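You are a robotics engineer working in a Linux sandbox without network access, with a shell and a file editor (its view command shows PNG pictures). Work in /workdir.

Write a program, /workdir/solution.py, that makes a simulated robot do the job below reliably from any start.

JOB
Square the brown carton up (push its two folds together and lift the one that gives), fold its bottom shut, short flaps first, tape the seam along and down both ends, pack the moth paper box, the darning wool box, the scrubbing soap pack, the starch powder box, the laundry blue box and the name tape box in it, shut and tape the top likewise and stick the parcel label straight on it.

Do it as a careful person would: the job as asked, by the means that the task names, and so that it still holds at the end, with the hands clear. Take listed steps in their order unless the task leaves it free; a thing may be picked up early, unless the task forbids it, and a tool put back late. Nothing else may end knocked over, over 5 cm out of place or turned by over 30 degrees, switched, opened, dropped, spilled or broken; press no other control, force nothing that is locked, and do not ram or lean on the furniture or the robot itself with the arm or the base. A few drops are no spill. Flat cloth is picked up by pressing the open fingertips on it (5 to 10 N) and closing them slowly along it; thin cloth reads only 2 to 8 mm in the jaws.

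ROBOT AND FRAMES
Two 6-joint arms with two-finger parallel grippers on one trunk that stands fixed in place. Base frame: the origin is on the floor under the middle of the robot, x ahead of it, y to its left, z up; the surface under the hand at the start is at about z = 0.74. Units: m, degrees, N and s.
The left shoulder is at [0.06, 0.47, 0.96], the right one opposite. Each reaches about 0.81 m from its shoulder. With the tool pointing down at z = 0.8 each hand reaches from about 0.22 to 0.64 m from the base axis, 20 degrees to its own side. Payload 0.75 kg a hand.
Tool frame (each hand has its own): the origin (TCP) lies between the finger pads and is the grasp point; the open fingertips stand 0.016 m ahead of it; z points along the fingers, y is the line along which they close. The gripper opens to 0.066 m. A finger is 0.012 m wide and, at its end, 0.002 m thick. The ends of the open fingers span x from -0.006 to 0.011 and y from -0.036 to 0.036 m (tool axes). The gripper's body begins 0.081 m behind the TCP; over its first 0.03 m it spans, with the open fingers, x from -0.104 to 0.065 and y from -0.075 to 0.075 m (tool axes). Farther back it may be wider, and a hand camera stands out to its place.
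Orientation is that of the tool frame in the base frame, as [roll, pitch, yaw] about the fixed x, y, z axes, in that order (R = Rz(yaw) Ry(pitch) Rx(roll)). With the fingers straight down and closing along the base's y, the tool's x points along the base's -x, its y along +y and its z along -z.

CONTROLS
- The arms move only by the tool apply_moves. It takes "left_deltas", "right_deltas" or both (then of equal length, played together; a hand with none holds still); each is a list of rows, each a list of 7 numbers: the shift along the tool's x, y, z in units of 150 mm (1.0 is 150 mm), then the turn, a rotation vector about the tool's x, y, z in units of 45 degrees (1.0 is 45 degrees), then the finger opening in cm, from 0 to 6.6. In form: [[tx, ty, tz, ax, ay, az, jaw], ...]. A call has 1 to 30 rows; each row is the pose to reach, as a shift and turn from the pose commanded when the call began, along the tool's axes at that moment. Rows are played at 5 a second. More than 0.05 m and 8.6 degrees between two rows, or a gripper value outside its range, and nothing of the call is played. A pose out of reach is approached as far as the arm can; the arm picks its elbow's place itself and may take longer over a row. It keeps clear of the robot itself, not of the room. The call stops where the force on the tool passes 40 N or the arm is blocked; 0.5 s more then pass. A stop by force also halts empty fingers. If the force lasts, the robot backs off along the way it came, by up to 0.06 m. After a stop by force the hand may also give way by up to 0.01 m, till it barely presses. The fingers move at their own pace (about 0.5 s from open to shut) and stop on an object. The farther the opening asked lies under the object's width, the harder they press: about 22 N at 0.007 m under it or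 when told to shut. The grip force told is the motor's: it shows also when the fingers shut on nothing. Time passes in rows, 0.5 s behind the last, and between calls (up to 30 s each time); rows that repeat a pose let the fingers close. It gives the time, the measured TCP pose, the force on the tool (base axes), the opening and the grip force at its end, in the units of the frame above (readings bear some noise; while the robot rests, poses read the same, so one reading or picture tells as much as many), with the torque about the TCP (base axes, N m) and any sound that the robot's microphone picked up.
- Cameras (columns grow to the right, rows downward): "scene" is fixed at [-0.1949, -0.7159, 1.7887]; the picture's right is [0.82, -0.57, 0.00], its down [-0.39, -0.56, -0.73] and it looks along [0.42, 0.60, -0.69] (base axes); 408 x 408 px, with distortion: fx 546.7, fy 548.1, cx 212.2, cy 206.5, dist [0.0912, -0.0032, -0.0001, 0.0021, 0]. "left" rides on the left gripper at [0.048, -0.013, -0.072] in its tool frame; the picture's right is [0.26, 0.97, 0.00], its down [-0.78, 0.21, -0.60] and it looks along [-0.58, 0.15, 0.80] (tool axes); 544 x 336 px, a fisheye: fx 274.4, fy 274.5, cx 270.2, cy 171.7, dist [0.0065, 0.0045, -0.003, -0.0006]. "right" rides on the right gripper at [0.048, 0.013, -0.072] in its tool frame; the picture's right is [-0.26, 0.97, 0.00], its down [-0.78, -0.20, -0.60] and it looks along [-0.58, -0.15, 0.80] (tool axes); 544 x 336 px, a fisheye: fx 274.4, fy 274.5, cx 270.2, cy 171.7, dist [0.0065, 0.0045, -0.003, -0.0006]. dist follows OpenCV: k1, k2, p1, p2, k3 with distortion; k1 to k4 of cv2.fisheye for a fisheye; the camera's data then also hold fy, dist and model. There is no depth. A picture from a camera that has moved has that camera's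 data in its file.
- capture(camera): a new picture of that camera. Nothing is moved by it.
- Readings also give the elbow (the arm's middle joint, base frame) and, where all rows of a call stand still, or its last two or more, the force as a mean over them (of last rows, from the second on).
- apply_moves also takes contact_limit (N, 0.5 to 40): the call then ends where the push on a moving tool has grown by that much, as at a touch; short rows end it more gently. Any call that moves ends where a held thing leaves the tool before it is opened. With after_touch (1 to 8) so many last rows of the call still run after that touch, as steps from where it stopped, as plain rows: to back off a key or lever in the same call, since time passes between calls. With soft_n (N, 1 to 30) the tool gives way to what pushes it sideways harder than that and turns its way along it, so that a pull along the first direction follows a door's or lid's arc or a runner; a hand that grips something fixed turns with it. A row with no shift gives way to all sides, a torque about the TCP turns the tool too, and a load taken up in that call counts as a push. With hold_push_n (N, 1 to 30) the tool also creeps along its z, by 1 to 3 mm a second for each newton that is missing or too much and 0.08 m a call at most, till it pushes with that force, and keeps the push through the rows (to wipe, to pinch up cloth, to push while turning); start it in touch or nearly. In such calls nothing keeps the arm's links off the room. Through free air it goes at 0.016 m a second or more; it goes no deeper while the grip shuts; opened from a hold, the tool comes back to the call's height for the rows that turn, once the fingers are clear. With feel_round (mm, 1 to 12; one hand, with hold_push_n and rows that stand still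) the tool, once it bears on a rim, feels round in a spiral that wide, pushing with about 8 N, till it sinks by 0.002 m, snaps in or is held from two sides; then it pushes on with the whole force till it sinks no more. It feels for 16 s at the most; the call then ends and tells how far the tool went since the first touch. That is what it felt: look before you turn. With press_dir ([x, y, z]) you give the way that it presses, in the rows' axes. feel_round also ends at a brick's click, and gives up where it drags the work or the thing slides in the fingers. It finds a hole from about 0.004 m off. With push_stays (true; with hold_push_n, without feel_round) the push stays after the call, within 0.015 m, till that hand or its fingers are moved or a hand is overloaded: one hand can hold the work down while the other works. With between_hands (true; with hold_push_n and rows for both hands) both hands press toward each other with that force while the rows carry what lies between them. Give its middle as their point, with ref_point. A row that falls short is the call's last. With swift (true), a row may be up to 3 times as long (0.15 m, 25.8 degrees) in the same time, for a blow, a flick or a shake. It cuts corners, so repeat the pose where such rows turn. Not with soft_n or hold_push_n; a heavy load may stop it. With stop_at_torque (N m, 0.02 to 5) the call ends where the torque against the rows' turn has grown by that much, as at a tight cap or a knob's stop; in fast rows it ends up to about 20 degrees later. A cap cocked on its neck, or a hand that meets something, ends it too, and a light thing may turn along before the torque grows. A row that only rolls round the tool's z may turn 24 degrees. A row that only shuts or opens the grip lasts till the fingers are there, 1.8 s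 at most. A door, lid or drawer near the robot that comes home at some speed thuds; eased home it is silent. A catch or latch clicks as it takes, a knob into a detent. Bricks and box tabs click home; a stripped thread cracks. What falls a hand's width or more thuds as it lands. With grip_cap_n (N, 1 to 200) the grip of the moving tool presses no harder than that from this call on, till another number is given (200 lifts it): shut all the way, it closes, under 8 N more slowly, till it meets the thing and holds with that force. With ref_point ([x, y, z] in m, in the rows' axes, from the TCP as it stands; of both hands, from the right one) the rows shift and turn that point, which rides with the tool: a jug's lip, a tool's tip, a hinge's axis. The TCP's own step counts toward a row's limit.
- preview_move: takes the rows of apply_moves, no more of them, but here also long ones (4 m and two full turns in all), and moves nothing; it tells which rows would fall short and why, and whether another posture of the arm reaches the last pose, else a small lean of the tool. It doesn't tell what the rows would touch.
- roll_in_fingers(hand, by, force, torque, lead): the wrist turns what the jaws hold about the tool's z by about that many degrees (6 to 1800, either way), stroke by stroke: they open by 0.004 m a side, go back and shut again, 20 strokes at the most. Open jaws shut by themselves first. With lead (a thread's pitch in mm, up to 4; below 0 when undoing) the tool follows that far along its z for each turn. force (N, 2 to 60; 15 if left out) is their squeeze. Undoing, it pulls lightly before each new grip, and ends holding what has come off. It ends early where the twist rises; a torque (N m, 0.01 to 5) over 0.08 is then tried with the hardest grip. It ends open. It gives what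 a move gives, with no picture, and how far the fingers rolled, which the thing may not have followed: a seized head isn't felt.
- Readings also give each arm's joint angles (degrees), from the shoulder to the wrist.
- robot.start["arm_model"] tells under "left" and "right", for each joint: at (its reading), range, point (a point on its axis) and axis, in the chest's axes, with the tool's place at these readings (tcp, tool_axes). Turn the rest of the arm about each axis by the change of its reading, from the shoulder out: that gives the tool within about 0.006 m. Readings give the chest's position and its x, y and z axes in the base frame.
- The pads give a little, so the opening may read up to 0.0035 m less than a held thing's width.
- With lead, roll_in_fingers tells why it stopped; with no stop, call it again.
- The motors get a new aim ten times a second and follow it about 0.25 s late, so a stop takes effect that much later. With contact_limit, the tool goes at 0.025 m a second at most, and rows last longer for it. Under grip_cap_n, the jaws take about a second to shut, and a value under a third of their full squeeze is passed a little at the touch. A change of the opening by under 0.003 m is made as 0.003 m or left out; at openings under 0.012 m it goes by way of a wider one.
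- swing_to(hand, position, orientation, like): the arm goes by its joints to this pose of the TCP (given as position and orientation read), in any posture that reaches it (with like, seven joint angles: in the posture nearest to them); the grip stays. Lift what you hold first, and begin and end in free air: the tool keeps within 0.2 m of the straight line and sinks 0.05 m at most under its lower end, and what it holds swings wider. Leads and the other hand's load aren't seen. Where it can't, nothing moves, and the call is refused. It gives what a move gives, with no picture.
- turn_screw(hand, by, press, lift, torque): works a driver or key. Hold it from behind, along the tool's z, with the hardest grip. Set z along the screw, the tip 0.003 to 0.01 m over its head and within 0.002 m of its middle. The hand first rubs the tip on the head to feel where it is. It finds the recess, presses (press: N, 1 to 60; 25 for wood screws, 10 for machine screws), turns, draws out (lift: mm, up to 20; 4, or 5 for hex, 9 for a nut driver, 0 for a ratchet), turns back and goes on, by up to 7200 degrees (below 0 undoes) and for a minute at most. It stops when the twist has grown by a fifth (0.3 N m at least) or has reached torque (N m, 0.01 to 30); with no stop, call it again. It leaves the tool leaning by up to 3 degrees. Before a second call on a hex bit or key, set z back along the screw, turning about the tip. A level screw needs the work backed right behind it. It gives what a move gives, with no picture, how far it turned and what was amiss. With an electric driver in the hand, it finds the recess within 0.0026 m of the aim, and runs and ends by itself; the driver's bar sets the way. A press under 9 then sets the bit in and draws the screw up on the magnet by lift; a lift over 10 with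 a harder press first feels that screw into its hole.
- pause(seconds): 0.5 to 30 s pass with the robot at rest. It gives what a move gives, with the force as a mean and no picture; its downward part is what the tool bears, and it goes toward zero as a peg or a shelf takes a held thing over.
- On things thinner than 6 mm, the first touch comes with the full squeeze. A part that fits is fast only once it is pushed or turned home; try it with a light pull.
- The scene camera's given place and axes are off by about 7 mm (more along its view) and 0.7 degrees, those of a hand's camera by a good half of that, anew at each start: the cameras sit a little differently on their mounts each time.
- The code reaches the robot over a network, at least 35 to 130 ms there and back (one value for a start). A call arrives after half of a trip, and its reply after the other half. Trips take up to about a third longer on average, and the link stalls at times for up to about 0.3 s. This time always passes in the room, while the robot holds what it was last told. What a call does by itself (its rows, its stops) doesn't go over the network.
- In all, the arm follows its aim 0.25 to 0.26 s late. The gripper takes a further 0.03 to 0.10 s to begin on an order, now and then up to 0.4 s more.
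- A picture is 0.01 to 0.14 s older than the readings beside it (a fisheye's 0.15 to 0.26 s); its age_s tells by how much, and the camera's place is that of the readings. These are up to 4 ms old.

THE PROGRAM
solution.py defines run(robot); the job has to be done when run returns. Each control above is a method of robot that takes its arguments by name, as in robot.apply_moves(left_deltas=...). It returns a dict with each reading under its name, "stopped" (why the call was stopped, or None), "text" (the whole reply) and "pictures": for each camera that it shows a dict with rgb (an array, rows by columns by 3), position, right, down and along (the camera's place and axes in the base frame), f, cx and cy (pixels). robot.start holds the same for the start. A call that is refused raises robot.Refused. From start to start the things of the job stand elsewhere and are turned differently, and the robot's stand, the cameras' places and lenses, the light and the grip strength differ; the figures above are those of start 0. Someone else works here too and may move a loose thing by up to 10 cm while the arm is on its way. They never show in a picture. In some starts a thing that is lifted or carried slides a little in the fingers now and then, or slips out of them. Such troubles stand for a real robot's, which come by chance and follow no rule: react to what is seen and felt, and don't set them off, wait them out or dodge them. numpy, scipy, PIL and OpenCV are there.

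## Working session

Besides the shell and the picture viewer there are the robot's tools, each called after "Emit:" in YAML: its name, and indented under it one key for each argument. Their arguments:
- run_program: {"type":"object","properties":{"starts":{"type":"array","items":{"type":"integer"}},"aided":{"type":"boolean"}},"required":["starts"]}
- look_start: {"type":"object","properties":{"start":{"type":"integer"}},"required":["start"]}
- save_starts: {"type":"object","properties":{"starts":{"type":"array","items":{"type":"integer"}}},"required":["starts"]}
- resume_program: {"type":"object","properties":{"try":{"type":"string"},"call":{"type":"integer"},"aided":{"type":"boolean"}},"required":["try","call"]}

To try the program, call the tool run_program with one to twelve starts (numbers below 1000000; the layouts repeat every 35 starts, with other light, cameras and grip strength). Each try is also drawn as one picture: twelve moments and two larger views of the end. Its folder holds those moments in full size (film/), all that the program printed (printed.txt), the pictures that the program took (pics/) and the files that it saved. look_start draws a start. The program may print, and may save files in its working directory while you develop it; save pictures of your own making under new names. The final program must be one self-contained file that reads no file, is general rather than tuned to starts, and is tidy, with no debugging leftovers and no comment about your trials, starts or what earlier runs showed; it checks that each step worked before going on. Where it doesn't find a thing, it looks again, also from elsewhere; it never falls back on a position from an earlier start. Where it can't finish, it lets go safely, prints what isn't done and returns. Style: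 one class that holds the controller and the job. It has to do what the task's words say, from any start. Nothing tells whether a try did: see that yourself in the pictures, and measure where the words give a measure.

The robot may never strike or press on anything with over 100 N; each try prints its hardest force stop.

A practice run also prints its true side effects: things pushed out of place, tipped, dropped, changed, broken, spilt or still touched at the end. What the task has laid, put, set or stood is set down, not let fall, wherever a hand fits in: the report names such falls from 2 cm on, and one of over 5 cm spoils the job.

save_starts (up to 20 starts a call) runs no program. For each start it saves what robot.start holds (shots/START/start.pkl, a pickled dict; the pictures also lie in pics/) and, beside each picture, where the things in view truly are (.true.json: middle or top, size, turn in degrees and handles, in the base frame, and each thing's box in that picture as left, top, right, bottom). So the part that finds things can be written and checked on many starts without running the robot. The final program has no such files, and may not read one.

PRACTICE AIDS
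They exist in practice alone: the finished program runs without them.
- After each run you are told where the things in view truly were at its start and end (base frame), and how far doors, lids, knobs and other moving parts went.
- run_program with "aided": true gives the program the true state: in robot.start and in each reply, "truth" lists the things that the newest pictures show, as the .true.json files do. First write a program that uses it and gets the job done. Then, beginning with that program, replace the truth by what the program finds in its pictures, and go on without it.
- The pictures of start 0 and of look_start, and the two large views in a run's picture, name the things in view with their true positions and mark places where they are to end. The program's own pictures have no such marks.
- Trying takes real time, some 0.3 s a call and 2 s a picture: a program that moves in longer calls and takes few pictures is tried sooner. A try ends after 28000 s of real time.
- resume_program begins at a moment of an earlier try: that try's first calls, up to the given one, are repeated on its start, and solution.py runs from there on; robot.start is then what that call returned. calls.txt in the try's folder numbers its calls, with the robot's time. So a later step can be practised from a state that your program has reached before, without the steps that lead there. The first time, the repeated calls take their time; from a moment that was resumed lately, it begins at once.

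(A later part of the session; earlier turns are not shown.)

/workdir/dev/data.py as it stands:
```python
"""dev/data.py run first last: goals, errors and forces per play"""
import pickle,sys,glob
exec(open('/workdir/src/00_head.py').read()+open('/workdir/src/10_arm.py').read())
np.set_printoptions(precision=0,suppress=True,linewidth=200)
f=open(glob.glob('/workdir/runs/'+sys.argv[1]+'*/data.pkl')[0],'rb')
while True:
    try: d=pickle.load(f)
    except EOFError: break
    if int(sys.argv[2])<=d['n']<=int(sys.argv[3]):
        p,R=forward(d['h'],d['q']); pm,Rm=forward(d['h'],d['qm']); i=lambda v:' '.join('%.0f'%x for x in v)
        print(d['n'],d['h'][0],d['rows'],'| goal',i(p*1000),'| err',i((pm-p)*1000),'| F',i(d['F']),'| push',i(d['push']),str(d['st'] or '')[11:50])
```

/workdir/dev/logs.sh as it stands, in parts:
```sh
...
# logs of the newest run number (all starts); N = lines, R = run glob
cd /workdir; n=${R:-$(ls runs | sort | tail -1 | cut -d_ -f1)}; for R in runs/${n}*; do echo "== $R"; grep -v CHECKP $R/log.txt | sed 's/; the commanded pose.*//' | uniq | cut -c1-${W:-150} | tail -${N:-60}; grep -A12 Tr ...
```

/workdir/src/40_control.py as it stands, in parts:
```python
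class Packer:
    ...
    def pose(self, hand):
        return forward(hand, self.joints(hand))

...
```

Emit:
run_program:
  starts: [40,57,35,36,44,48]
  aided: true

```text
start 40: the program ran to its end; ended at 2081 s after 957 calls; force stops 0; side effects: none; picture: runs/103_start40/film.png
truly, at the start (base frame, m): brown carton middle [0.403, 0.074, 0.742], turned -79.0 degrees; moth paper box middle [0.477, 0.498, 0.752], turned 127.0 degrees; brown carton inside top [0.359, 0.066, 0.828], turned -79.0 degrees; darning wool box middle [0.687, 0.393, 0.755], turned 31.0 degrees; scrubbing soap pack middle [0.443, 0.347, 0.757], turned 75.0 degrees; starch powder box middle [0.604, 0.106, 0.759], turned -163.0 degrees; laundry blue box middle [0.366, 0.48, 0.755], turned -98.0 degrees; name tape box middle [0.585, 0.244, 0.753], turned 147.0 degrees; parcel label middle [0.446, -0.499, 0.815], turned -71.0 degrees; brown carton back bottom flap middle [0.342, -0.11, 0.752], turned to 0.0 degrees (shut 90.0, open 0.0); brown carton front bottom flap middle [0.311, 0.057, 0.742], turned to 0.0 degrees (shut 90.0, open 0.0); brown carton left bottom flap middle [0.308, 0.092, 0.749], turned to 0.0 degrees (shut 90.0, open 0.0); brown carton left wall middle [0.396, 0.109, 0.749], turned to 2.0 degrees (shut 90.0, open 0.0); brown carton back wall middle [0.434, -0.093, 0.752], turned to 178.0 degrees (shut 90.0, open 0.0); brown carton left top flap middle [0.485, 0.125, 0.749], turned to 0.0 degrees (shut 90.0, open 0.0); brown carton front top flap middle [0.495, 0.092, 0.742], turned to 0.0 degrees (shut 90.0, open 0.0)
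truly, at the end (base frame, m): brown carton middle [0.292, 0.011, 0.792], turned 93.0 degrees; moth paper box middle [0.338, -0.057, 0.759], turned -89.0 degrees; brown carton inside top [0.378, 0.015, 0.748], turned 93.0 degrees; darning wool box middle [0.423, -0.05, 0.762], turned -86.0 degrees; scrubbing soap pack middle [0.443, 0.349, 0.757], turned 74.0 degrees; starch powder box middle [0.33, 0.337, 0.759], turned 94.0 degrees; laundry blue box middle [0.366, 0.48, 0.755], turned -98.0 degrees; name tape box middle [0.585, 0.244, 0.753], turned 147.0 degrees; parcel label middle [0.446, -0.499, 0.815], turned -71.0 degrees; label feeder middle [0.47, -0.49, 0.777], turned -71.0 degrees; brown carton right top flap middle [0.372, 0.138, 0.882], turned to 1.5 degrees (shut 90.0, open 0.0); brown carton left top flap middle [0.384, -0.104, 0.882], turned to 0.1 degrees (shut 90.0, open 0.0); brown carton right wall middle [0.372, 0.14, 0.792], turned to 87.8 degrees (shut 90.0, open 0.0)
truly, parts that move: brown carton back bottom flap turns from 90 (shut) to 0 (open) degrees: 0 at the start, -56.7 to 90.3 on the way, 90.2 at the end; brown carton front bottom flap turns from 90 (shut) to 0 (open) degrees: 0 at the start, -55.7 to 90.3 on the way, 90.2 at the end; brown carton left bottom flap turns from 90 (shut) to 0 (open) degrees: 0 at the start, -0.2 to 147.5 on the way, 90 at the end; brown carton left wall turns from 90 (shut) to 0 (open) degrees: 2 at the start, 2 to 135 on the way, 87.8 at the end; brown carton back wall turns from 90 (shut) to 0 (open) degrees: 178 at the start, 45 to 178 on the way, 92.2 at the end; brown carton left top flap turns from 90 (shut) to 0 (open) degrees: 0 at the start, 0 to 0.1 on the way, 0.1 at the end; brown carton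 front top flap turns from 90 (shut) to 0 (open) degrees: 0 at the start, -49.1 to 1.2 on the way, -23.8 at the end; brown carton back top flap turns from 90 (shut) to 0 (open) degrees: 0 at the start, -55.4 to 1.8 on the way, -27.6 at the end

start 57: the program ran to its end; ended at 2095 s after 887 calls; force stops 1, the hardest at 41 N; side effects: none; picture: runs/103_start57/film.png
truly, at the start (base frame, m): brown carton middle [0.393, 0.111, 0.742], turned -84.0 degrees; moth paper box middle [0.629, 0.399, 0.752], turned -114.0 degrees; brown carton inside top [0.349, 0.106, 0.828], turned -84.0 degrees; darning wool box middle [0.343, 0.349, 0.755], turned 153.0 degrees; scrubbing soap pack middle [0.455, 0.317, 0.757], turned 58.0 degrees; starch powder box middle [0.459, 0.475, 0.759], turned -84.0 degrees; laundry blue box middle [0.595, 0.501, 0.755], turned -176.0 degrees; parcel label middle [0.502, -0.456, 0.815], turned -89.0 degrees; brown carton back bottom flap middle [0.318, -0.068, 0.752], turned to 0.0 degrees (shut 90.0, open 0.0); brown carton back wall middle [0.411, -0.058, 0.752], turned to 178.0 degrees (shut 90.0, open 0.0); brown carton right bottom flap middle [0.325, -0.103, 0.745], turned to -0.0 degrees (shut 90.0, open 0.0); brown carton right wall middle [0.415, -0.093, 0.745], turned to 2.0 degrees (shut 90.0, open 0.0); brown carton back top flap middle [0.504, -0.049, 0.752], turned to 0.0 degrees (shut 90.0, open 0.0); brown carton front bottom flap middle [0.3, 0.101, 0.742], turned to 0.0 degrees (shut 90.0, open 0.0); brown carton left bottom flap middle [0.3, 0.136, 0.749], turned to 0.0 degrees (shut 90.0, open 0.0); brown carton left wall middle [0.39, 0.146, 0.749], turned to 2.0 degrees (shut 90.0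, open 0.0)
truly, at the end (base frame, m): brown carton middle [0.473, 0.026, 0.792], turned -86.0 degrees; parcel label middle [0.351, -0.025, 0.845], turned 4.0 degrees; label feeder middle [0.528, -0.455, 0.777], turned -89.0 degrees; red tape gun middle [0.509, -0.279, 0.769], turned 0.0 degrees; brown carton left wall middle [0.377, 0.141, 0.792], turned to 89.8 degrees (shut 90.0, open 0.0)
truly, parts that move: brown carton back bottom flap turns from 90 (shut) to 0 (open) degrees: 0 at the start, -50.1 to 90.4 on the way, 90 at the end; brown carton back wall turns from 90 (shut) to 0 (open) degrees: 178 at the start, 45 to 178 on the way, 90.2 at the end; brown carton right bottom flap turns from 90 (shut) to 0 (open) degrees: -0 at the start, -0 to 150.2 on the way, 89.7 at the end; brown carton right wall turns from 90 (shut) to 0 (open) degrees: 2 at the start, 2 to 135 on the way, 89.8 at the end; brown carton back top flap turns from 90 (shut) to 0 (open) degrees: 0 at the start, -64.8 to 90.4 on the way, 90.3 at the end; brown carton front bottom flap turns from 90 (shut) to 0 (open) degrees: 0 at the start, -50.3 to 90.5 on the way, 90 at the end; brown carton left bottom flap turns from 90 (shut) to 0 (open) degrees: 0 at the start, 0 to 149.4 on the way, 89.7 at the end; brown carton left wall turns from 90 (shut) to 0 (open) degrees: 2 at the start, 2 to 135 on the way, 89.8 at the end

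start 35: the program ran to its end; ended at 1968 s after 822 calls; force stops 3, the hardest at 40 N; side effects: none; picture: runs/103_start35/film.png
truly, at the start (base frame, m): brown carton middle [0.342, 0.287, 0.742], turned -58.0 degrees; moth paper box middle [0.563, 0.373, 0.752], turned 109.0 degrees; brown carton inside top [0.305, 0.263, 0.828], turned -58.0 degrees; darning wool box middle [0.456, 0.606, 0.755], turned -22.0 degrees; scrubbing soap pack middle [0.493, 0.503, 0.757], turned -178.0 degrees; starch powder box middle [0.67, 0.411, 0.759], turned 6.0 degrees; laundry blue box middle [0.284, 0.538, 0.755], turned 99.0 degrees; name tape box middle [0.627, 0.518, 0.753], turned -101.0 degrees; parcel label middle [0.344, -0.344, 0.815], turned -122.0 degrees; brown carton back bottom flap middle [0.353, 0.093, 0.752], turned to 0.0 degrees (shut 90.0, open 0.0); brown carton back wall middle [0.432, 0.142, 0.752], turned to 178.0 degrees (shut 90.0, open 0.0); brown carton front bottom flap middle [0.263, 0.237, 0.742], turned to 0.0 degrees (shut 90.0, open 0.0); brown carton left bottom flap middle [0.248, 0.269, 0.749], turned to 0.0 degrees (shut 90.0, open 0.0); brown carton left wall middle [0.324, 0.316, 0.749], turned to 2.0 degrees (shut 90.0, open 0.0); brown carton left top flap middle [0.4, 0.364, 0.749], turned to 0.0 degrees (shut 90.0, open 0.0); red tape gun middle [0.457, -0.161, 0.769], turned -10.0 degrees
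truly, at the end (base frame, m): brown carton middle [0.326, 0.013, 0.792], turned 104.0 degrees; darning wool box middle [0.477, -0.028, 0.762], turned 105.0 degrees; scrubbing soap pack middle [0.477, -0.03, 0.794], turned 104.0 degrees; starch powder box middle [0.385, -0.053, 0.79], turned -79.0 degrees; laundry blue box middle [0.451, 0.052, 0.761], turned 107.0 degrees; parcel label middle [0.344, -0.344, 0.815], turned -122.0 degrees; label feeder middle [0.366, -0.358, 0.777], turned -122.0 degrees; brown carton right wall middle [0.38, 0.152, 0.792], turned to 90.5 degrees (shut 90.0, open 0.0); brown carton right top flap middle [0.39, 0.11, 0.839], turned to 90.0 degrees (shut 90.0, open 0.0)
truly, parts that move: brown carton back bottom flap turns from 90 (shut) to 0 (open) degrees: 0 at the start, -54.1 to 90.5 on the way, 90 at the end; brown carton back wall turns from 90 (shut) to 0 (open) degrees: 178 at the start, 45 to 178 on the way, 89.5 at the end; brown carton front bottom flap turns from 90 (shut) to 0 (open) degrees: 0 at the start, -53.8 to 90.5 on the way, 90 at the end; brown carton left bottom flap turns from 90 (shut) to 0 (open) degrees: 0 at the start, -0.1 to 147.9 on the way, 89.7 at the end; brown carton left wall turns from 90 (shut) to 0 (open) degrees: 2 at the start, 2 to 135 on the way, 90.5 at the end; brown carton left top flap turns from 90 (shut) to 0 (open) degrees: 0 at the start, 0 to 107.2 on the way, 87.9 at the end; brown carton front top flap turns from 90 (shut) to 0 (open) degrees: 0 at the start, -52 to 35.7 on the way, 11.5 at the end; brown carton back top flap turns from 90 (shut) to 0 (open) degrees: 0 at the start, -55 to 90.3 on the way, 52.5 at the end

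start 36: the program ran to its end; ended at 2232 s after 995 calls; force stops 3, the hardest at 43 N; side effects: none; picture: runs/103_start36/film.png
truly, at the start (base frame, m): brown carton middle [0.45, 0.085, 0.742], turned -90.0 degrees; moth paper box middle [0.516, 0.488, 0.752], turned 122.0 degrees; brown carton inside top [0.405, 0.085, 0.828], turned -90.0 degrees; darning wool box middle [0.688, 0.298, 0.755], turned -20.0 degrees; scrubbing soap pack middle [0.355, 0.29, 0.757], turned 4.0 degrees; starch powder box middle [0.531, 0.26, 0.759], turned -9.0 degrees; laundry blue box middle [0.32, 0.435, 0.755], turned -121.0 degrees; name tape box middle [0.617, 0.175, 0.753], turned 85.0 degrees; parcel label middle [0.51, -0.455, 0.815], turned -90.0 degrees; brown carton back bottom flap middle [0.356, -0.085, 0.752], turned to 0.0 degrees (shut 90.0, open 0.0); brown carton right bottom flap middle [0.36, -0.12, 0.745], turned to -0.0 degrees (shut 90.0, open 0.0); brown carton front bottom flap middle [0.356, 0.085, 0.742], turned to 0.0 degrees (shut 90.0, open 0.0); brown carton back wall middle [0.45, -0.085, 0.752], turned to 178.0 degrees (shut 90.0, open 0.0); brown carton left bottom flap middle [0.36, 0.12, 0.749], turned to 0.0 degrees (shut 90.0, open 0.0); brown carton right wall middle [0.45, -0.12, 0.745], turned to 2.0 degrees (shut 90.0, open 0.0); brown carton left wall middle [0.45, 0.12, 0.749], turned to 2.0 degrees (shut 90.0, open 0.0)
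truly, at the end (base frame, m): brown carton middle [0.311, 0.012, 0.792], turned 101.0 degrees; moth paper box middle [0.371, -0.054, 0.759], turned 99.0 degrees; darning wool box middle [0.453, -0.041, 0.762], turned -78.0 degrees; scrubbing soap pack middle [0.454, -0.043, 0.794], turned -81.0 degrees; starch powder box middle [0.369, -0.058, 0.79], turned -79.0 degrees; laundry blue box middle [0.437, 0.04, 0.761], turned 102.0 degrees; name tape box middle [0.353, 0.025, 0.758], turned -81.0 degrees; parcel label middle [0.51, -0.455, 0.815], turned -90.0 degrees; label feeder middle [0.536, -0.455, 0.777], turned -90.0 degrees; red tape gun middle [0.481, -0.299, 0.769], turned 30.0 degrees; brown carton right wall middle [0.374, 0.146, 0.792], turned to 91.8 degrees (shut 90.0, open 0.0); brown carton right top flap middle [0.381, 0.103, 0.839], turned to 89.7 degrees (shut 90.0, open 0.0)
truly, parts that move: brown carton back bottom flap turns from 90 (shut) to 0 (open) degrees: 0 at the start, -51.3 to 90.4 on the way, 90 at the end; brown carton right bottom flap turns from 90 (shut) to 0 (open) degrees: -0 at the start, -0 to 149.4 on the way, 89.7 at the end; brown carton front bottom flap turns from 90 (shut) to 0 (open) degrees: 0 at the start, -50.8 to 90.5 on the way, 90 at the end; brown carton back wall turns from 90 (shut) to 0 (open) degrees: 178 at the start, 45 to 178 on the way, 88.2 at the end; brown carton left bottom flap turns from 90 (shut) to 0 (open) degrees: 0 at the start, 0 to 154.1 on the way, 89.7 at the end; brown carton right wall turns from 90 (shut) to 0 (open) degrees: 2 at the start, 2 to 135 on the way, 91.8 at the end; brown carton left wall turns from 90 (shut) to 0 (open) degrees: 2 at the start, 2 to 135 on the way, 91.8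 at the end; brown carton left top flap turns from 90 (shut) to 0 (open) degrees: 0 at the start, -0.1 to 103.5 on the way, 88.8 at the end

start 44: the program ran to its end; ended at 2039 s after 847 calls; force stops 2, the hardest at 40 N; side effects: none; picture: runs/103_start44/film.png
truly, at the start (base frame, m): brown carton middle [0.4, 0.035, 0.742], turned -90.0 degrees; moth paper box middle [0.501, 0.25, 0.752], turned -38.0 degrees; brown carton inside top [0.355, 0.035, 0.828], turned -90.0 degrees; darning wool box middle [0.369, 0.333, 0.755], turned 17.0 degrees; scrubbing soap pack middle [0.305, 0.24, 0.757], turned 4.0 degrees; starch powder box middle [0.617, 0.366, 0.759], turned -98.0 degrees; laundry blue box middle [0.295, 0.431, 0.755], turned -122.0 degrees; name tape box middle [0.41, 0.212, 0.753], turned -96.0 degrees; parcel label middle [0.46, -0.505, 0.815], turned -90.0 degrees; brown carton back bottom flap middle [0.306, -0.135, 0.752], turned to 0.0 degrees (shut 90.0, open 0.0); brown carton back wall middle [0.4, -0.135, 0.752], turned to 178.0 degrees (shut 90.0, open 0.0); brown carton right bottom flap middle [0.31, -0.17, 0.745], turned to -0.0 degrees (shut 90.0, open 0.0); brown carton right wall middle [0.4, -0.17, 0.745], turned to 2.0 degrees (shut 90.0, open 0.0); brown carton front bottom flap middle [0.306, 0.035, 0.742], turned to 0.0 degrees (shut 90.0, open 0.0); brown carton back top flap middle [0.494, -0.135, 0.752], turned to 0.0 degrees (shut 90.0, open 0.0); brown carton left bottom flap middle [0.31, 0.07, 0.749], turned to 0.0 degrees (shut 90.0, open 0.0)
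truly, at the end (base frame, m): brown carton middle [0.564, -0.018, 0.792], turned -125.0 degrees; parcel label middle [0.46, -0.505, 0.815], turned -90.0 degrees; label feeder middle [0.486, -0.505, 0.777], turned -90.0 degrees; red tape gun middle [0.433, -0.345, 0.769], turned 4.0 degrees
truly, parts that move: brown carton back bottom flap turns from 90 (shut) to 0 (open) degrees: 0 at the start, -56.7 to 90.5 on the way, 90 at the end; brown carton back wall turns from 90 (shut) to 0 (open) degrees: 178 at the start, 45 to 178 on the way, 90.3 at the end; brown carton right bottom flap turns from 90 (shut) to 0 (open) degrees: -0 at the start, -0 to 150.5 on the way, 89.7 at the end; brown carton right wall turns from 90 (shut) to 0 (open) degrees: 2 at the start, 2 to 135 on the way, 89.7 at the end; brown carton front bottom flap turns from 90 (shut) to 0 (open) degrees: 0 at the start, -46.1 to 90.5 on the way, 90 at the end; brown carton back top flap turns from 90 (shut) to 0 (open) degrees: 0 at the start, -57 to 90.3 on the way, 90.2 at the end; brown carton left bottom flap turns from 90 (shut) to 0 (open) degrees: 0 at the start, 0 to 148.9 on the way, 89.7 at the end; brown carton left wall turns from 90 (shut) to 0 (open) degrees: 2 at the start, 2 to 135 on the way, 89.7 at the end

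start 48: the program ran to its end; ended at 2457 s after 1096 calls; force stops 2, the hardest at 44 N; side effects: none; picture: runs/103_start48/film.png
truly, at the start (base frame, m): brown carton middle [0.359, 0.002, 0.742], turned -80.0 degrees; moth paper box middle [0.653, 0.253, 0.752], turned -110.0 degrees; brown carton inside top [0.315, -0.005, 0.828], turned -80.0 degrees; darning wool box middle [0.446, 0.373, 0.755], turned 7.0 degrees; scrubbing soap pack middle [0.431, 0.218, 0.757], turned 5.0 degrees; starch powder box middle [0.583, 0.437, 0.759], turned 46.0 degrees; laundry blue box middle [0.4, 0.462, 0.755], turned -21.0 degrees; name tape box middle [0.552, 0.225, 0.753], turned 30.0 degrees; parcel label middle [0.362, -0.554, 0.815], turned -58.0 degrees; brown carton left bottom flap middle [0.264, 0.021, 0.749], turned to 0.0 degrees (shut 90.0, open 0.0); brown carton front bottom flap middle [0.266, -0.014, 0.742], turned to 0.0 degrees (shut 90.0, open 0.0); brown carton back bottom flap middle [0.296, -0.181, 0.752], turned to 0.0 degrees (shut 90.0, open 0.0); brown carton left wall middle [0.353, 0.037, 0.749], turned to 2.0 degrees (shut 90.0, open 0.0); brown carton back wall middle [0.388, -0.165, 0.752], turned to 178.0 degrees (shut 90.0, open 0.0); brown carton left top flap middle [0.441, 0.052, 0.749], turned to 0.0 degrees (shut 90.0, open 0.0); brown carton front top flap middle [0.451, 0.018, 0.742], turned to 0.0 degrees (shut 90.0, open 0.0)
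truly, at the end (base frame, m): brown carton middle [0.293, 0.012, 0.792], turned 92.0 degrees; moth paper box middle [0.324, -0.059, 0.759], turned -88.0 degrees; darning wool box middle [0.438, -0.056, 0.762], turned 92.0 degrees; scrubbing soap pack middle [0.439, -0.046, 0.794], turned -88.0 degrees; starch powder box middle [0.382, -0.061, 0.776], turned -88.0 degrees; laundry blue box middle [0.44, 0.027, 0.76], turned -88.0 degrees; parcel label middle [0.362, -0.554, 0.815], turned -58.0 degrees; label feeder middle [0.384, -0.54, 0.777], turned -58.0 degrees; red tape gun middle [0.451, -0.4, 0.769], turned 22.0 degrees; brown carton right wall middle [0.374, 0.138, 0.792], turned to 89.6 degrees (shut 90.0, open 0.0); brown carton right top flap middle [0.376, 0.095, 0.839], turned to 90.2 degrees (shut 90.0, open 0.0)
truly, parts that move: brown carton left bottom flap turns from 90 (shut) to 0 (open) degrees: 0 at the start, -0.7 to 147.1 on the way, 89.7 at the end; brown carton front bottom flap turns from 90 (shut) to 0 (open) degrees: 0 at the start, -50.8 to 90.5 on the way, 90 at the end; brown carton back bottom flap turns from 90 (shut) to 0 (open) degrees: 0 at the start, -53.7 to 90.5 on the way, 90 at the end; brown carton left wall turns from 90 (shut) to 0 (open) degrees: 2 at the start, 2 to 135 on the way, 89.6 at the end; brown carton back wall turns from 90 (shut) to 0 (open) degrees: 178 at the start, 45 to 178 on the way, 90.4 at the end; brown carton left top flap turns from 90 (shut) to 0 (open) degrees: 0 at the start, 0 to 108 on the way, 87.7 at the end; brown carton front top flap turns from 90 (shut) to 0 (open) degrees: 0 at the start, -48 to 90.3 on the way, 52.7 at the end; brown carton back top flap turns from 90 (shut) to 0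 (open) degrees: 0 at the start, -53.7 to 90.3 on the way, 53.4 at the end
```

```bash
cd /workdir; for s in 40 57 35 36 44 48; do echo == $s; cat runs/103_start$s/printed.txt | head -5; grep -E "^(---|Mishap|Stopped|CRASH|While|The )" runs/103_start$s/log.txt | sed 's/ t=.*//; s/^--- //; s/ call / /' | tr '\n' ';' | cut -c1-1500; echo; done
```

```text
== 40
survey 0;make_room 47;square 85;turn_to 134;fold_flaps 156;tape 211;Mishap: the tape does not take.;let_go 383;Mishap: the tape gun slipped out.;let_go 474;Mishap: the tape does not take.;let_go 587;make_room 753;turn_to 753;pack 793;Mishap: the scrubbing soap pack slipped out.;let_go 863;Mishap: the scrubbing soap pack is out of reach.;let_go 867;Mishap: the scrubbing soap pack is out of reach.;let_go 871;Mishap: the scrubbing soap pack is out of reach.;let_go 875;Mishap: the scrubbing soap pack is out of reach.;let_go 879;Mishap: the scrubbing soap pack is out of reach.;let_go 883;Mishap: the scrubbing soap pack is out of reach.;let_go 887;Mishap: the scrubbing soap pack is not in the carton.;let_go 891;Mishap: the scrubbing soap pack is out of reach.;let_go 895;Mishap: the scrubbing soap pack is out of reach.;let_go 899;Mishap: the scrubbing soap pack is out of reach.;let_go 903;Mishap: the scrubbing soap pack is out of reach.;let_go 907;Mishap: the scrubbing soap pack is out of reach.;let_go 911;Mishap: the scrubbing soap pack is out of reach.;let_go 915;Mishap: the scrubbing soap pack is out of reach.;let_go 919;Mishap: the scrubbing soap pack is not in the carton.;let_go 923;Mishap: the scrubbing soap pack is out of reach.;let_go 927;Mishap: the scrubbing soap pack is out of reach.;let_go 931;Mishap: the scrubbing soap pack is out of reach.;let_go 935;Mishap: the scrubbing soap pack is out of reach.;let_go 939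;Mishap: the scrubbing soap pack is out of reach.;let_go 943;

== 57
survey 0;make_room 49;square 117;turn_to 168;fold_flaps 190;tape 232;make_room 352;turn_to 352;pack 392;fold_flaps 554;Mishap: a hand ran into something.;let_go 609;tape 683;stick_label 810;return_gun 866;

== 35
survey 0;make_room 46;square 86;turn_to 153;fold_flaps 175;tape 231;make_room 507;turn_to 507;pack 546;fold_flaps 712;Mishap: a hand ran into something.;let_go 752;Mishap: a hand ran into something.;let_go 779;Stopped: a hand ran into something. Not done: fold the top, tape the top, stick the label on, put the tape gun back.;

== 36
survey 0;make_room 46;square 100;turn_to 151;fold_flaps 172;tape 214;Mishap: the tape does not take.;let_go 368;make_room 608;turn_to 656;pack 696;fold_flaps 846;Mishap: a hand ran into something.;let_go 937;Mishap: a hand ran into something.;let_go 965;Stopped: a hand ran into something. Not done: fold the top, tape the top, stick the label on, put the tape gun back.;

== 44
survey 0;make_room 48;square 131;turn_to 179;fold_flaps 201;tape 243;make_room 362;turn_to 362;pack 401;fold_flaps 547;Mishap: a hand ran into something.;let_go 587;Mishap: a hand ran into something.;let_go 642;tape 676;Mishap: the left hand does not reach.;let_go 833;Mishap: the left hand does not reach.;let_go 839;Stopped: the left hand does not reach. Not done: tape the top, stick the label on, put the tape gun back.;

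== 48
survey 0;make_room 48;Mishap: the fingers met something beside the name tape box.;let_go 94;Mishap: the name tape box has moved.;let_go 97;square 126;turn_to 175;fold_flaps 198;tape 244;make_room 466;turn_to 466;pack 505;fold_flaps 649;Mishap: a hand ran into something.;let_go 687;Mishap: a hand ran into something.;let_go 741;tape 780;Mishap: the tape gun slipped out.;let_go 799;Mishap: the tape gun slipped out.;let_go 892;Mishap: the handle of the tape gun was not gripped.;let_go 923;Mishap: the tape gun slipped out.;let_go 966;Mishap: the tape gun slipped out.;let_go 1041;Mishap: the tape gun is out of reach.;let_go 1043;Mishap: the tape gun is out of reach.;let_go 1045;Mishap: the tape gun is out of reach.;let_go 1047;Mishap: the tape gun is out of reach.;let_go 1049;Mishap: the tape gun is out of reach.;let_go 1051;Mishap: the tape gun is out of reach.;let_go 1053;Mishap: the tape gun is out of reach.;let_go 1055;Mishap: the tape gun is out of reach.;let_go 1057;Mishap: the tape gun is out of reach.;let_go 1059;Mishap: the tape gun does not stay in its place.;let_go 1059;Mishap: the tape gun is out of reach.;let_go 1061;Mishap: the tape gun is out of reach.;let_go 1063;Mishap: the tape gun is out of reach.;let_go 1065;Mishap: the tape gun is out of reach.;let_go 1067;Mishap: the tape gun is out of reach.;let_go 1069;Mishap: the tape gun is out of reach.;let_go 1071;Mishap: the tape gun is out of reach.;let_go 1073;Mishap: the tape gun is out of reach.;let_go 1075;Mishap: 
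```

```bash
cd /workdir && cat > dev/seg.sh <<'E'
#!/bin/bash
# dev/seg.sh run from to : log lines between two call numbers
awk -v a=$2 -v b=$3 '{ if (match($0,/^(  (carton|>>|!!|see|taped|seat|handle|label|tape_end) |--- [a-z_]+ call |CHECKPOINT c)[0-9]+/)) { s=substr($0,RSTART,RLENGTH); sub(/.*[^0-9]/,"",s); n=s+0 } if (n>=a && n<=b && $0 !~ /^CHECK/) print }' /workdir/runs/$1/log.txt | sed -E 's/C\[[^]]*\] yaw[-0-9.]* tilt[0-9]* //; s/ (babo|frbo|lebo|ribo|bawa|riwa)=(8[89]|9[0-2])//g; s/; the commanded pose.*//; s/ views 2//' | cut -c1-${W:-150}
E
chmod +x dev/seg.sh; dev/seg.sh 103_start57 554 683; python dev/data.py 103_start57 588 610 | grep -v " 2 | "; dev/seg.sh 103_start35 712 780;  python dev/data.py 103_start35 729 752 | grep -v " 2 | "
```

```text
  carton 554 [0.369 0.006] -86 wall 90 [-32 1 -20 -1]
   T  bato=-33 frto=-20 in[0.372 0.006 0.748] y93 lewa=90
  contains name tap True ('[0.329 0.011 0.759]', 92.0, 3)
--- fold_flaps call 554 t=1295
  carton 558 [0.369 0.006] -87 wall 90 [-32 1 -20 -0]
   T  bato=-33 frto=-20 in[0.372 0.006 0.748] y93 lewa=90
  carton 571 [0.367 0.006] -86 wall 90 [-35 62 -18 90]
   T  bato=-33 frto=-20 in[0.372 0.006 0.748] y93 leto=64 lewa=90 rito=92
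  carton 586 [0.338 0.002] -75 wall 90 [53 88 -21 88]
   T  bato=52 frto=-20 in[0.341 0.002 0.748] y105 leto=87 lewa=90 rito=92
  carton 603 [0.380 0.014] -86 wall 90 [51 88 -20 88]
   T  bato=52 frto=-20 in[0.383 0.014 0.748] y93 leto=87 lewa=90 rito=92
  >> 609 stopped in row 19 (right hand): the force on the tool passed its limit at 41 N (the readings are from after the stop)
Mishap: a hand ran into something.
--- let_go call 609 t=1460
  carton 615 [0.408 0.036] -80 wall 90 [52 88 1 88]
   T  bato=52 in[0.409 0.036 0.748] y101 leto=87 lewa=90 rito=92
  carton 630 [0.381 0.015] -86 wall 90 [53 88 3 88]
   T  bato=52 in[0.384 0.015 0.748] y94 leto=87 lewa=90 rito=92
  carton 643 [0.413 0.028] -78 wall 89 [52 88 16 88]
   T  bato=52 frto=14 in[0.417 0.027 0.748] y102 leto=87 lewa=90 rito=92
  carton 657 [0.383 0.014] -86 wall 90 [52 88 15 88]
   T  bato=52 frto=14 in[0.387 0.015 0.748] y94 leto=87 lewa=90 rito=92
  carton 670 [0.385 0.025] -80 wall 89 [52 88 27 88]
   T  bato=52 frto=26 in[0.389 0.025 0.748] y100 leto=87 lewa=90 rito=92
  carton 683 [0.385 0.025] -80 wall 89 [53 88 53 88]
   T  bato=53 frto=52 in[0.389 0.025 0.748] y100 leto=88 lewa=90 rito=92
--- tape call 683 t=1671
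588 l 44 | goal 293 174 907 | err -5 -1 -2 | F 1 -0 1 | push 0 0 0 
590 r 34 | goal 384 -170 907 | err -3 2 -0 | F -2 -0 1 | push 0 0 0 
594 l 8 | goal 303 135 827 | err 2 2 -1 | F -7 18 6 | push 3 -13 0 
594 r 8 | goal 374 -132 827 | err 1 -2 0 | F 1 -17 3 | push -3 13 0 
595 l 10 | goal 370 153 832 | err -2 0 -4 | F -4 14 0 | push 1 -13 0 
595 r 10 | goal 390 -123 832 | err -0 -4 -2 | F 4 -12 -3 | push -1 13 0 
596 l 1 | goal 370 153 827 | err 0 0 1 | F -6 20 6 | push 1 -13 0 
597 l 8 | goal 368 183 827 | err -3 -1 -2 | F 1 -1 -3 | push 0 0 0 
597 r 8 | goal 392 -153 827 | err -3 -1 -2 | F 2 0 -2 | push 0 0 0 
598 l 4 | goal 367 203 927 | err -1 -2 -4 | F 2 -2 -2 | push 0 0 0 
598 r 4 | goal 393 -173 927 | err -4 -0 -2 | F 3 2 -2 | push 0 0 0 
600 l 50 | goal 297 133 1109 | err 2 -2 7 | F 1 1 -1 | push 0 0 0 
602 r 20 | goal 363 -186 1071 | err 1 2 -1 | F 1 -1 -1 | push 0 0 0 
604 l 10 | goal 426 18 948 | err 1 4 -7 | F -3 3 0 | push 0 0 0 
605 r 14 | goal 230 11 973 | err -2 2 1 | F 0 -1 -0 | push 0 0 0 
610 l 6 | goal 423 66 937 | err -3 -2 -3 | F 0 -1 -2 | push 0 0 0 
  carton 712 [0.382 0.003] -84 wall 91 [-26 0 -25 1]
   T  bato=-27 frto=-26 in[0.378 0.007 0.748] y96 lewa=90
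  contains name tap True ('[0.337 0.009 0.759]', 94.0, 3)
--- fold_flaps call 712 t=1671
  carton 716 [0.382 0.003] -84 wall 91 [-26 0 -25 1]
   T  bato=-27 frto=-26 in[0.378 0.007 0.748] y96 lewa=90
  carton 729 [0.383 0.003] -84 wall 91 [-26 62 -26 90]
   T  bato=-27 frto=-26 in[0.378 0.007 0.748] y96 leto=64 lewa=90 rito=90
  carton 746 [0.379 0.005] -83 wall 90 [52 88 -25 88]
   T  bato=52 frto=-26 in[0.375 0.008 0.748] y97 leto=88 lewa=90 rito=90
  >> 752 stopped in row 21 (right hand): the force on the tool passed its limit at 40 N (the readings are from after the stop)
Mishap: a hand ran into something.
--- let_go call 752 t=1789
  carton 758 [0.402 0.022] -77 wall 90 [52 88 -9 88]
   T  bato=52 frto=3 in[0.400 0.027 0.748] y104 leto=88 lewa=90 rito=90
  carton 774 [0.387 0.016] -84 wall 91 [51 88 -0 88]
   T  bato=52 frto=3 in[0.384 0.019 0.748] y95 leto=88 lewa=90 rito=90
  >> 779 stopped in row 17 (right hand): the force on the tool passed its limit at 40 N (the readings are from after the stop)
Mishap: a hand ran into something.
--- let_go call 779 t=1860
734 r 7 | goal 357 -88 846 | err 3 -0 -0 | F -1 -2 4 | push 0 -0 -4 
735 l 15 | goal 541 13 969 | err 1 3 -3 | F -4 4 -0 | push 0 0 0 
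739 l 22 | goal 405 18 855 | err 2 3 1 | F 2 1 10 | push -0 -0 -6 
741 l 11 | goal 440 2 966 | err -0 2 -4 | F -0 0 -2 | push 0 0 0 
742 r 7 | goal 359 -109 975 | err -1 -2 -0 | F 0 -1 -2 | push 0 0 0 
743 l 17 | goal 279 74 1118 | err 0 0 1 | F -0 0 -2 | push 0 0 0 
745 r 9 | goal 358 -204 1064 | err 0 -3 -2 | F -1 0 -1 | push 0 0 0 
747 l 17 | goal 424 11 947 | err 2 0 -1 | F 0 -0 1 | push 0 0 0 
748 r 10 | goal 223 -8 970 | err 0 2 1 | F -3 -3 0 | push 0 0 0 
```

```bash
cd /workdir && for x in "40 211 753" "35 231 507" "36 214 608" "48 244 466"; do set -- $x; echo "=== $1"; dev/seg.sh 103_start$1 $2 $3 | grep -vE "^   T|see " | sed -E 's/\[0\.([0-9]+) (-?)0\.([0-9]+)\]/\1,\2\3/; s/^ +//' | tr '\n' ';' | cut -c1-2600; echo; done
```

```text
=== 40
carton 211 377,017 -79 wall 88 [53 88 53 88];--- tape call 211 t=548;carton 217 377,017 -79 wall 88 [53 88 53 88];taped 217 right False;tape_end 217;seat 230 [-1.797 0.000 0.004];>> 238 heard: rip, rip;>> 239 heard: rip, rip;>> 240 heard: rip, rip;>> 241 heard: snap;carton 256 369,024 -80 wall 86 [90 88 90 88];taped 258 right True;taped 262 left False;carton 281 356,022 -85 wall 87 [90 88 90 88];carton 295 381,013 -85 wall 87 [90 88 90 88];taped 299 right False;tape_end 299;seat 312 [-5.720 0.000 0.003];>> 319 heard: rip, rip;>> 321 heard: snap;carton 337 377,020 -85 wall 86 [90 88 90 88];taped 341 right False;tape_end 341;seat 358 [-36.991 0.000 0.003];Mishap: the tape does not take.;--- let_go call 383 t=931;carton 398 367,030 -86 wall 87 [90 88 90 88];taped 402 right False;tape_end 402;seat 414 [-4.981 0.000 0.003];>> 422 heard: rip, rip;>> 424 heard: snap, rip;!! 424 right REACH;>> 425 heard: snap;!! 425 right REACH;carton 441 366,035 -87 wall 86 [90 88 90 88];taped 445 right False;tape_end 445;seat 460 [-13.393 0.000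 0.001];>> 467 heard: rip, rip;>> 469 heard: snap;!! 469 right REACH;!! 470 right REACH;>> 474 stopped in row 1 (right hand): the held thing left the tool;Mishap: the tape gun slipped out.;--- let_go call 474 t=1140;!! 474 right REACH;!! 475 right REACH;handle 485 [0.404 -0.278 0.764] 48 ([[0.404, -0.279, 0.761]], 48.0, 174);!! 490 right REACH;!! 492 right REACH;carton 526 362,040 -87 wall 87 [90 88 90 88];carton 540 381,012 -84 wall 88 [90 88 90 88];taped 544 right False;tape_end 544;seat 559 [-29.708 0.000 0.003];Mishap: the tape does not take.;--- let_go call 587 t=1376;carton 602 376,027 -81 wall 87 [90 88 90 88];taped 606 right False;tape_end 606;seat 621 [-10.498 0.000 0.002];>> 626 heard: rip, rip;>> 628 heard: snap, rip;!! 628 right REACH;>> 629 heard: snap;!! 629 right REACH;carton 645 375,033 -80 wall 87 [90 88 90 88];taped 649 right False;tape_end 649;seat 661 [-2.308 0.000 0.004];>> 669 heard: rip, rip;>> 671 heard: snap;carton 688 371,037 -80 wall 87 [90 88 90 88];taped 692 right False;tape_end 692;seat 707 [-2.528 0.001 0.005];>> 715 heard: rip, rip;>> 716 heard: rip;>> 717 heard: rip, rip, rip;!! 717 right REACH;>> 718 heard: snap;!! 718 right REACH;carton 734 369,042 -79 wall 87 [90 88 90 88];carton 749 381,013 -85 wall 88 [90 88 90 88];taped 751 right True;taped 753 left True;--- make_room call 753 t=1740;--- turn_to call 753 t=1740;

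=== 35
carton 231 377,015 -83 wall 91 [54 88 53 88];--- tape call 231 t=567;carton 237 377,015 -83 wall 90 [54 88 53 88];taped 237 right False;tape_end 237;seat 250 [-1.836 0.002 0.007];>> 257 heard: rip;>> 258 heard: snap, rip;>> 259 heard: snap, rip;>> 260 heard: snap;carton 276 372,023 -82 wall 90 [90 88 90 88];taped 280 right False;tape_end 280;seat 298 [22.843 0.003 0.004];>> 308 heard: rip;>> 309 heard: rip;>> 310 heard: snap;>> 311 heard: rip, snap;carton 327 366,029 -83 wall 90 [90 88 90 88];taped 331 right False;tape_end 331;seat 345 [-1.091 0.002 0.005];>> 353 heard: rip, rip;>> 354 heard: rip;>> 355 heard: rip, rip, rip;>> 356 heard: snap;carton 372 361,034 -83 wall 90 [90 88 90 88];carton 386 380,014 -86 wall 90 [90 88 90 88];taped 388 right True;taped 392 left False;carton 412 380,011 -85 wall 90 [90 88 90 88];taped 416 right False;tape_end 416;seat 431 [-0.966 0.000 0.006];>> 439 heard: rip;>> 440 heard: snap, rip;>> 441 heard: rip, rip, rip;>> 442 heard: snap;carton 457 376,017 -85 wall 90 [90 88 90 88];taped 461 right False;tape_end 461;seat 477 [-0.396 0.002 0.005];>> 484 heard: rip, rip;>> 485 heard: rip;>> 486 heard: rip, rip, rip;>> 487 heard: snap;carton 503 370,022 -85 wall 90 [90 88 90 88];taped 505 right True;taped 507 left True;--- make_room call 507 t=1201;--- turn_to call 507 t=1201;

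=== 36
carton 214 379,022 -91 wall 92 [54 88 55 88];--- tape call 214 t=500;carton 220 378,022 -91 wall 92 [55 88 55 88];taped 220 right False;tape_end 220;seat 236 [-2.118 0.000 0.002];>> 249 heard: rip;>> 251 heard: rip;!! 251 right REACH;>> 252 heard: rip, snap;!! 252 right REACH;carton 267 370,029 -92 wall 91 [90 88 90 88];taped 271 right False;tape_end 271;seat 285 [-1.572 0.000 0.003];>> 292 heard: rip;>> 294 heard: rip;!! 294 right REACH;>> 295 heard: snap;!! 295 right REACH;carton 309 355,040 -92 wall 90 [90 88 90 88];carton 323 380,015 -87 wall 92 [90 88 90 88];taped 327 right False;tape_end 327;seat 340 [-1.721 0.000 0.006];Mishap: the tape does not take.;--- let_go call 368 t=830;carton 382 375,034 -84 wall 91 [90 88 90 88];taped 386 right False;tape_end 386;seat 401 [-0.500 0.000 0.005];>> 408 heard: rip;>> 410 heard: rip;>> 411 heard: snap;carton 425 374,038 -83 wall 91 [90 88 90 88];taped 429 right False;tape_end 429;seat 444 [-0.802 0.000 0.005];>> 451 heard: rip;>> 452 heard: snap, rip;>> 453 heard: rip, rip, rip;!! 453 right REACH;>> 454 heard: snap;!! 454 right REACH;carton 467 369,043 -84 wall 91 [90 88 90 88];carton 482 382,015 -87 wall 92 [90 88 90 88];taped 484 right True;taped 488 left False;carton 508 366,009 -86 wall 92 [90 88 90 88];taped 512 right False;tape_end 512;seat 527 [-0.535 0.000 0.005];>> 543 heard: rip;>> 545 heard: snap, rip, rip, rip;>> 546 heard: snap;carton 560 362,013 -85 wall 91 [90 88 90 88];taped 564 right False;tape_end 564;seat 579 [0.157 0.000 0.003];>> 586 heard: rip;>> 587 heard: rip, rip;>> 588 heard: rip, rip, rip;>> 589 heard: snap;carton 604 357,018 -85 wall 91 [90 88 90 88];taped 606 right True;taped 608 left True;--- make_room call 608 t=1340;

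=== 48
carton 244 389,022 -82 wall 90 [52 88 54 88];--- tape call 244 t=583;carton 252 388,023 -82 wall 90 [52 88 54 88];taped 252 right False;tape_end 252;seat 266 [-2.755 0.002 0.003];>> 274 heard: rip, rip;>> 276 heard: snap, rip;>> 277 heard: rip, snap;carton 292 383,030 -83 wall 89 [90 88 90 88];taped 296 right False;tape_end 296;seat 310 [11.469 0.019 -0.008];>> 316 heard: rip, rip;>> 317 heard: rip, rip;>> 318 heard: rip, rip, rip;>> 319 heard: snap;carton 334 380,035 -83 wall 89 [90 88 90 88];taped 336 right True;taped 340 left False;carton 360 384,037 -84 wall 89 [90 88 90 88];taped 364 right False;tape_end 364;seat 378 [-3.943 0.000 0.003];>> 386 heard: rip, rip;>> 388 heard: snap, rip;!! 388 right REACH;>> 389 heard: snap;!! 389 right REACH;carton 404 382,043 -83 wall 90 [90 88 90 88];carton 419 379,015 -86 wall 89 [90 88 90 88];taped 423 right False;tape_end 423;seat 437 [9.717 0.017 -0.008];>> 444 heard: rip, rip;>> 445 heard: rip, rip;>> 446 heard: rip, rip, rip;>> 447 heard: snap;carton 462 378,019 -86 wall 89 [90 88 90 88];taped 464 right True;taped 466 left True;--- make_room call 466 t=1078;--- turn_to call 466 t=1078;
```

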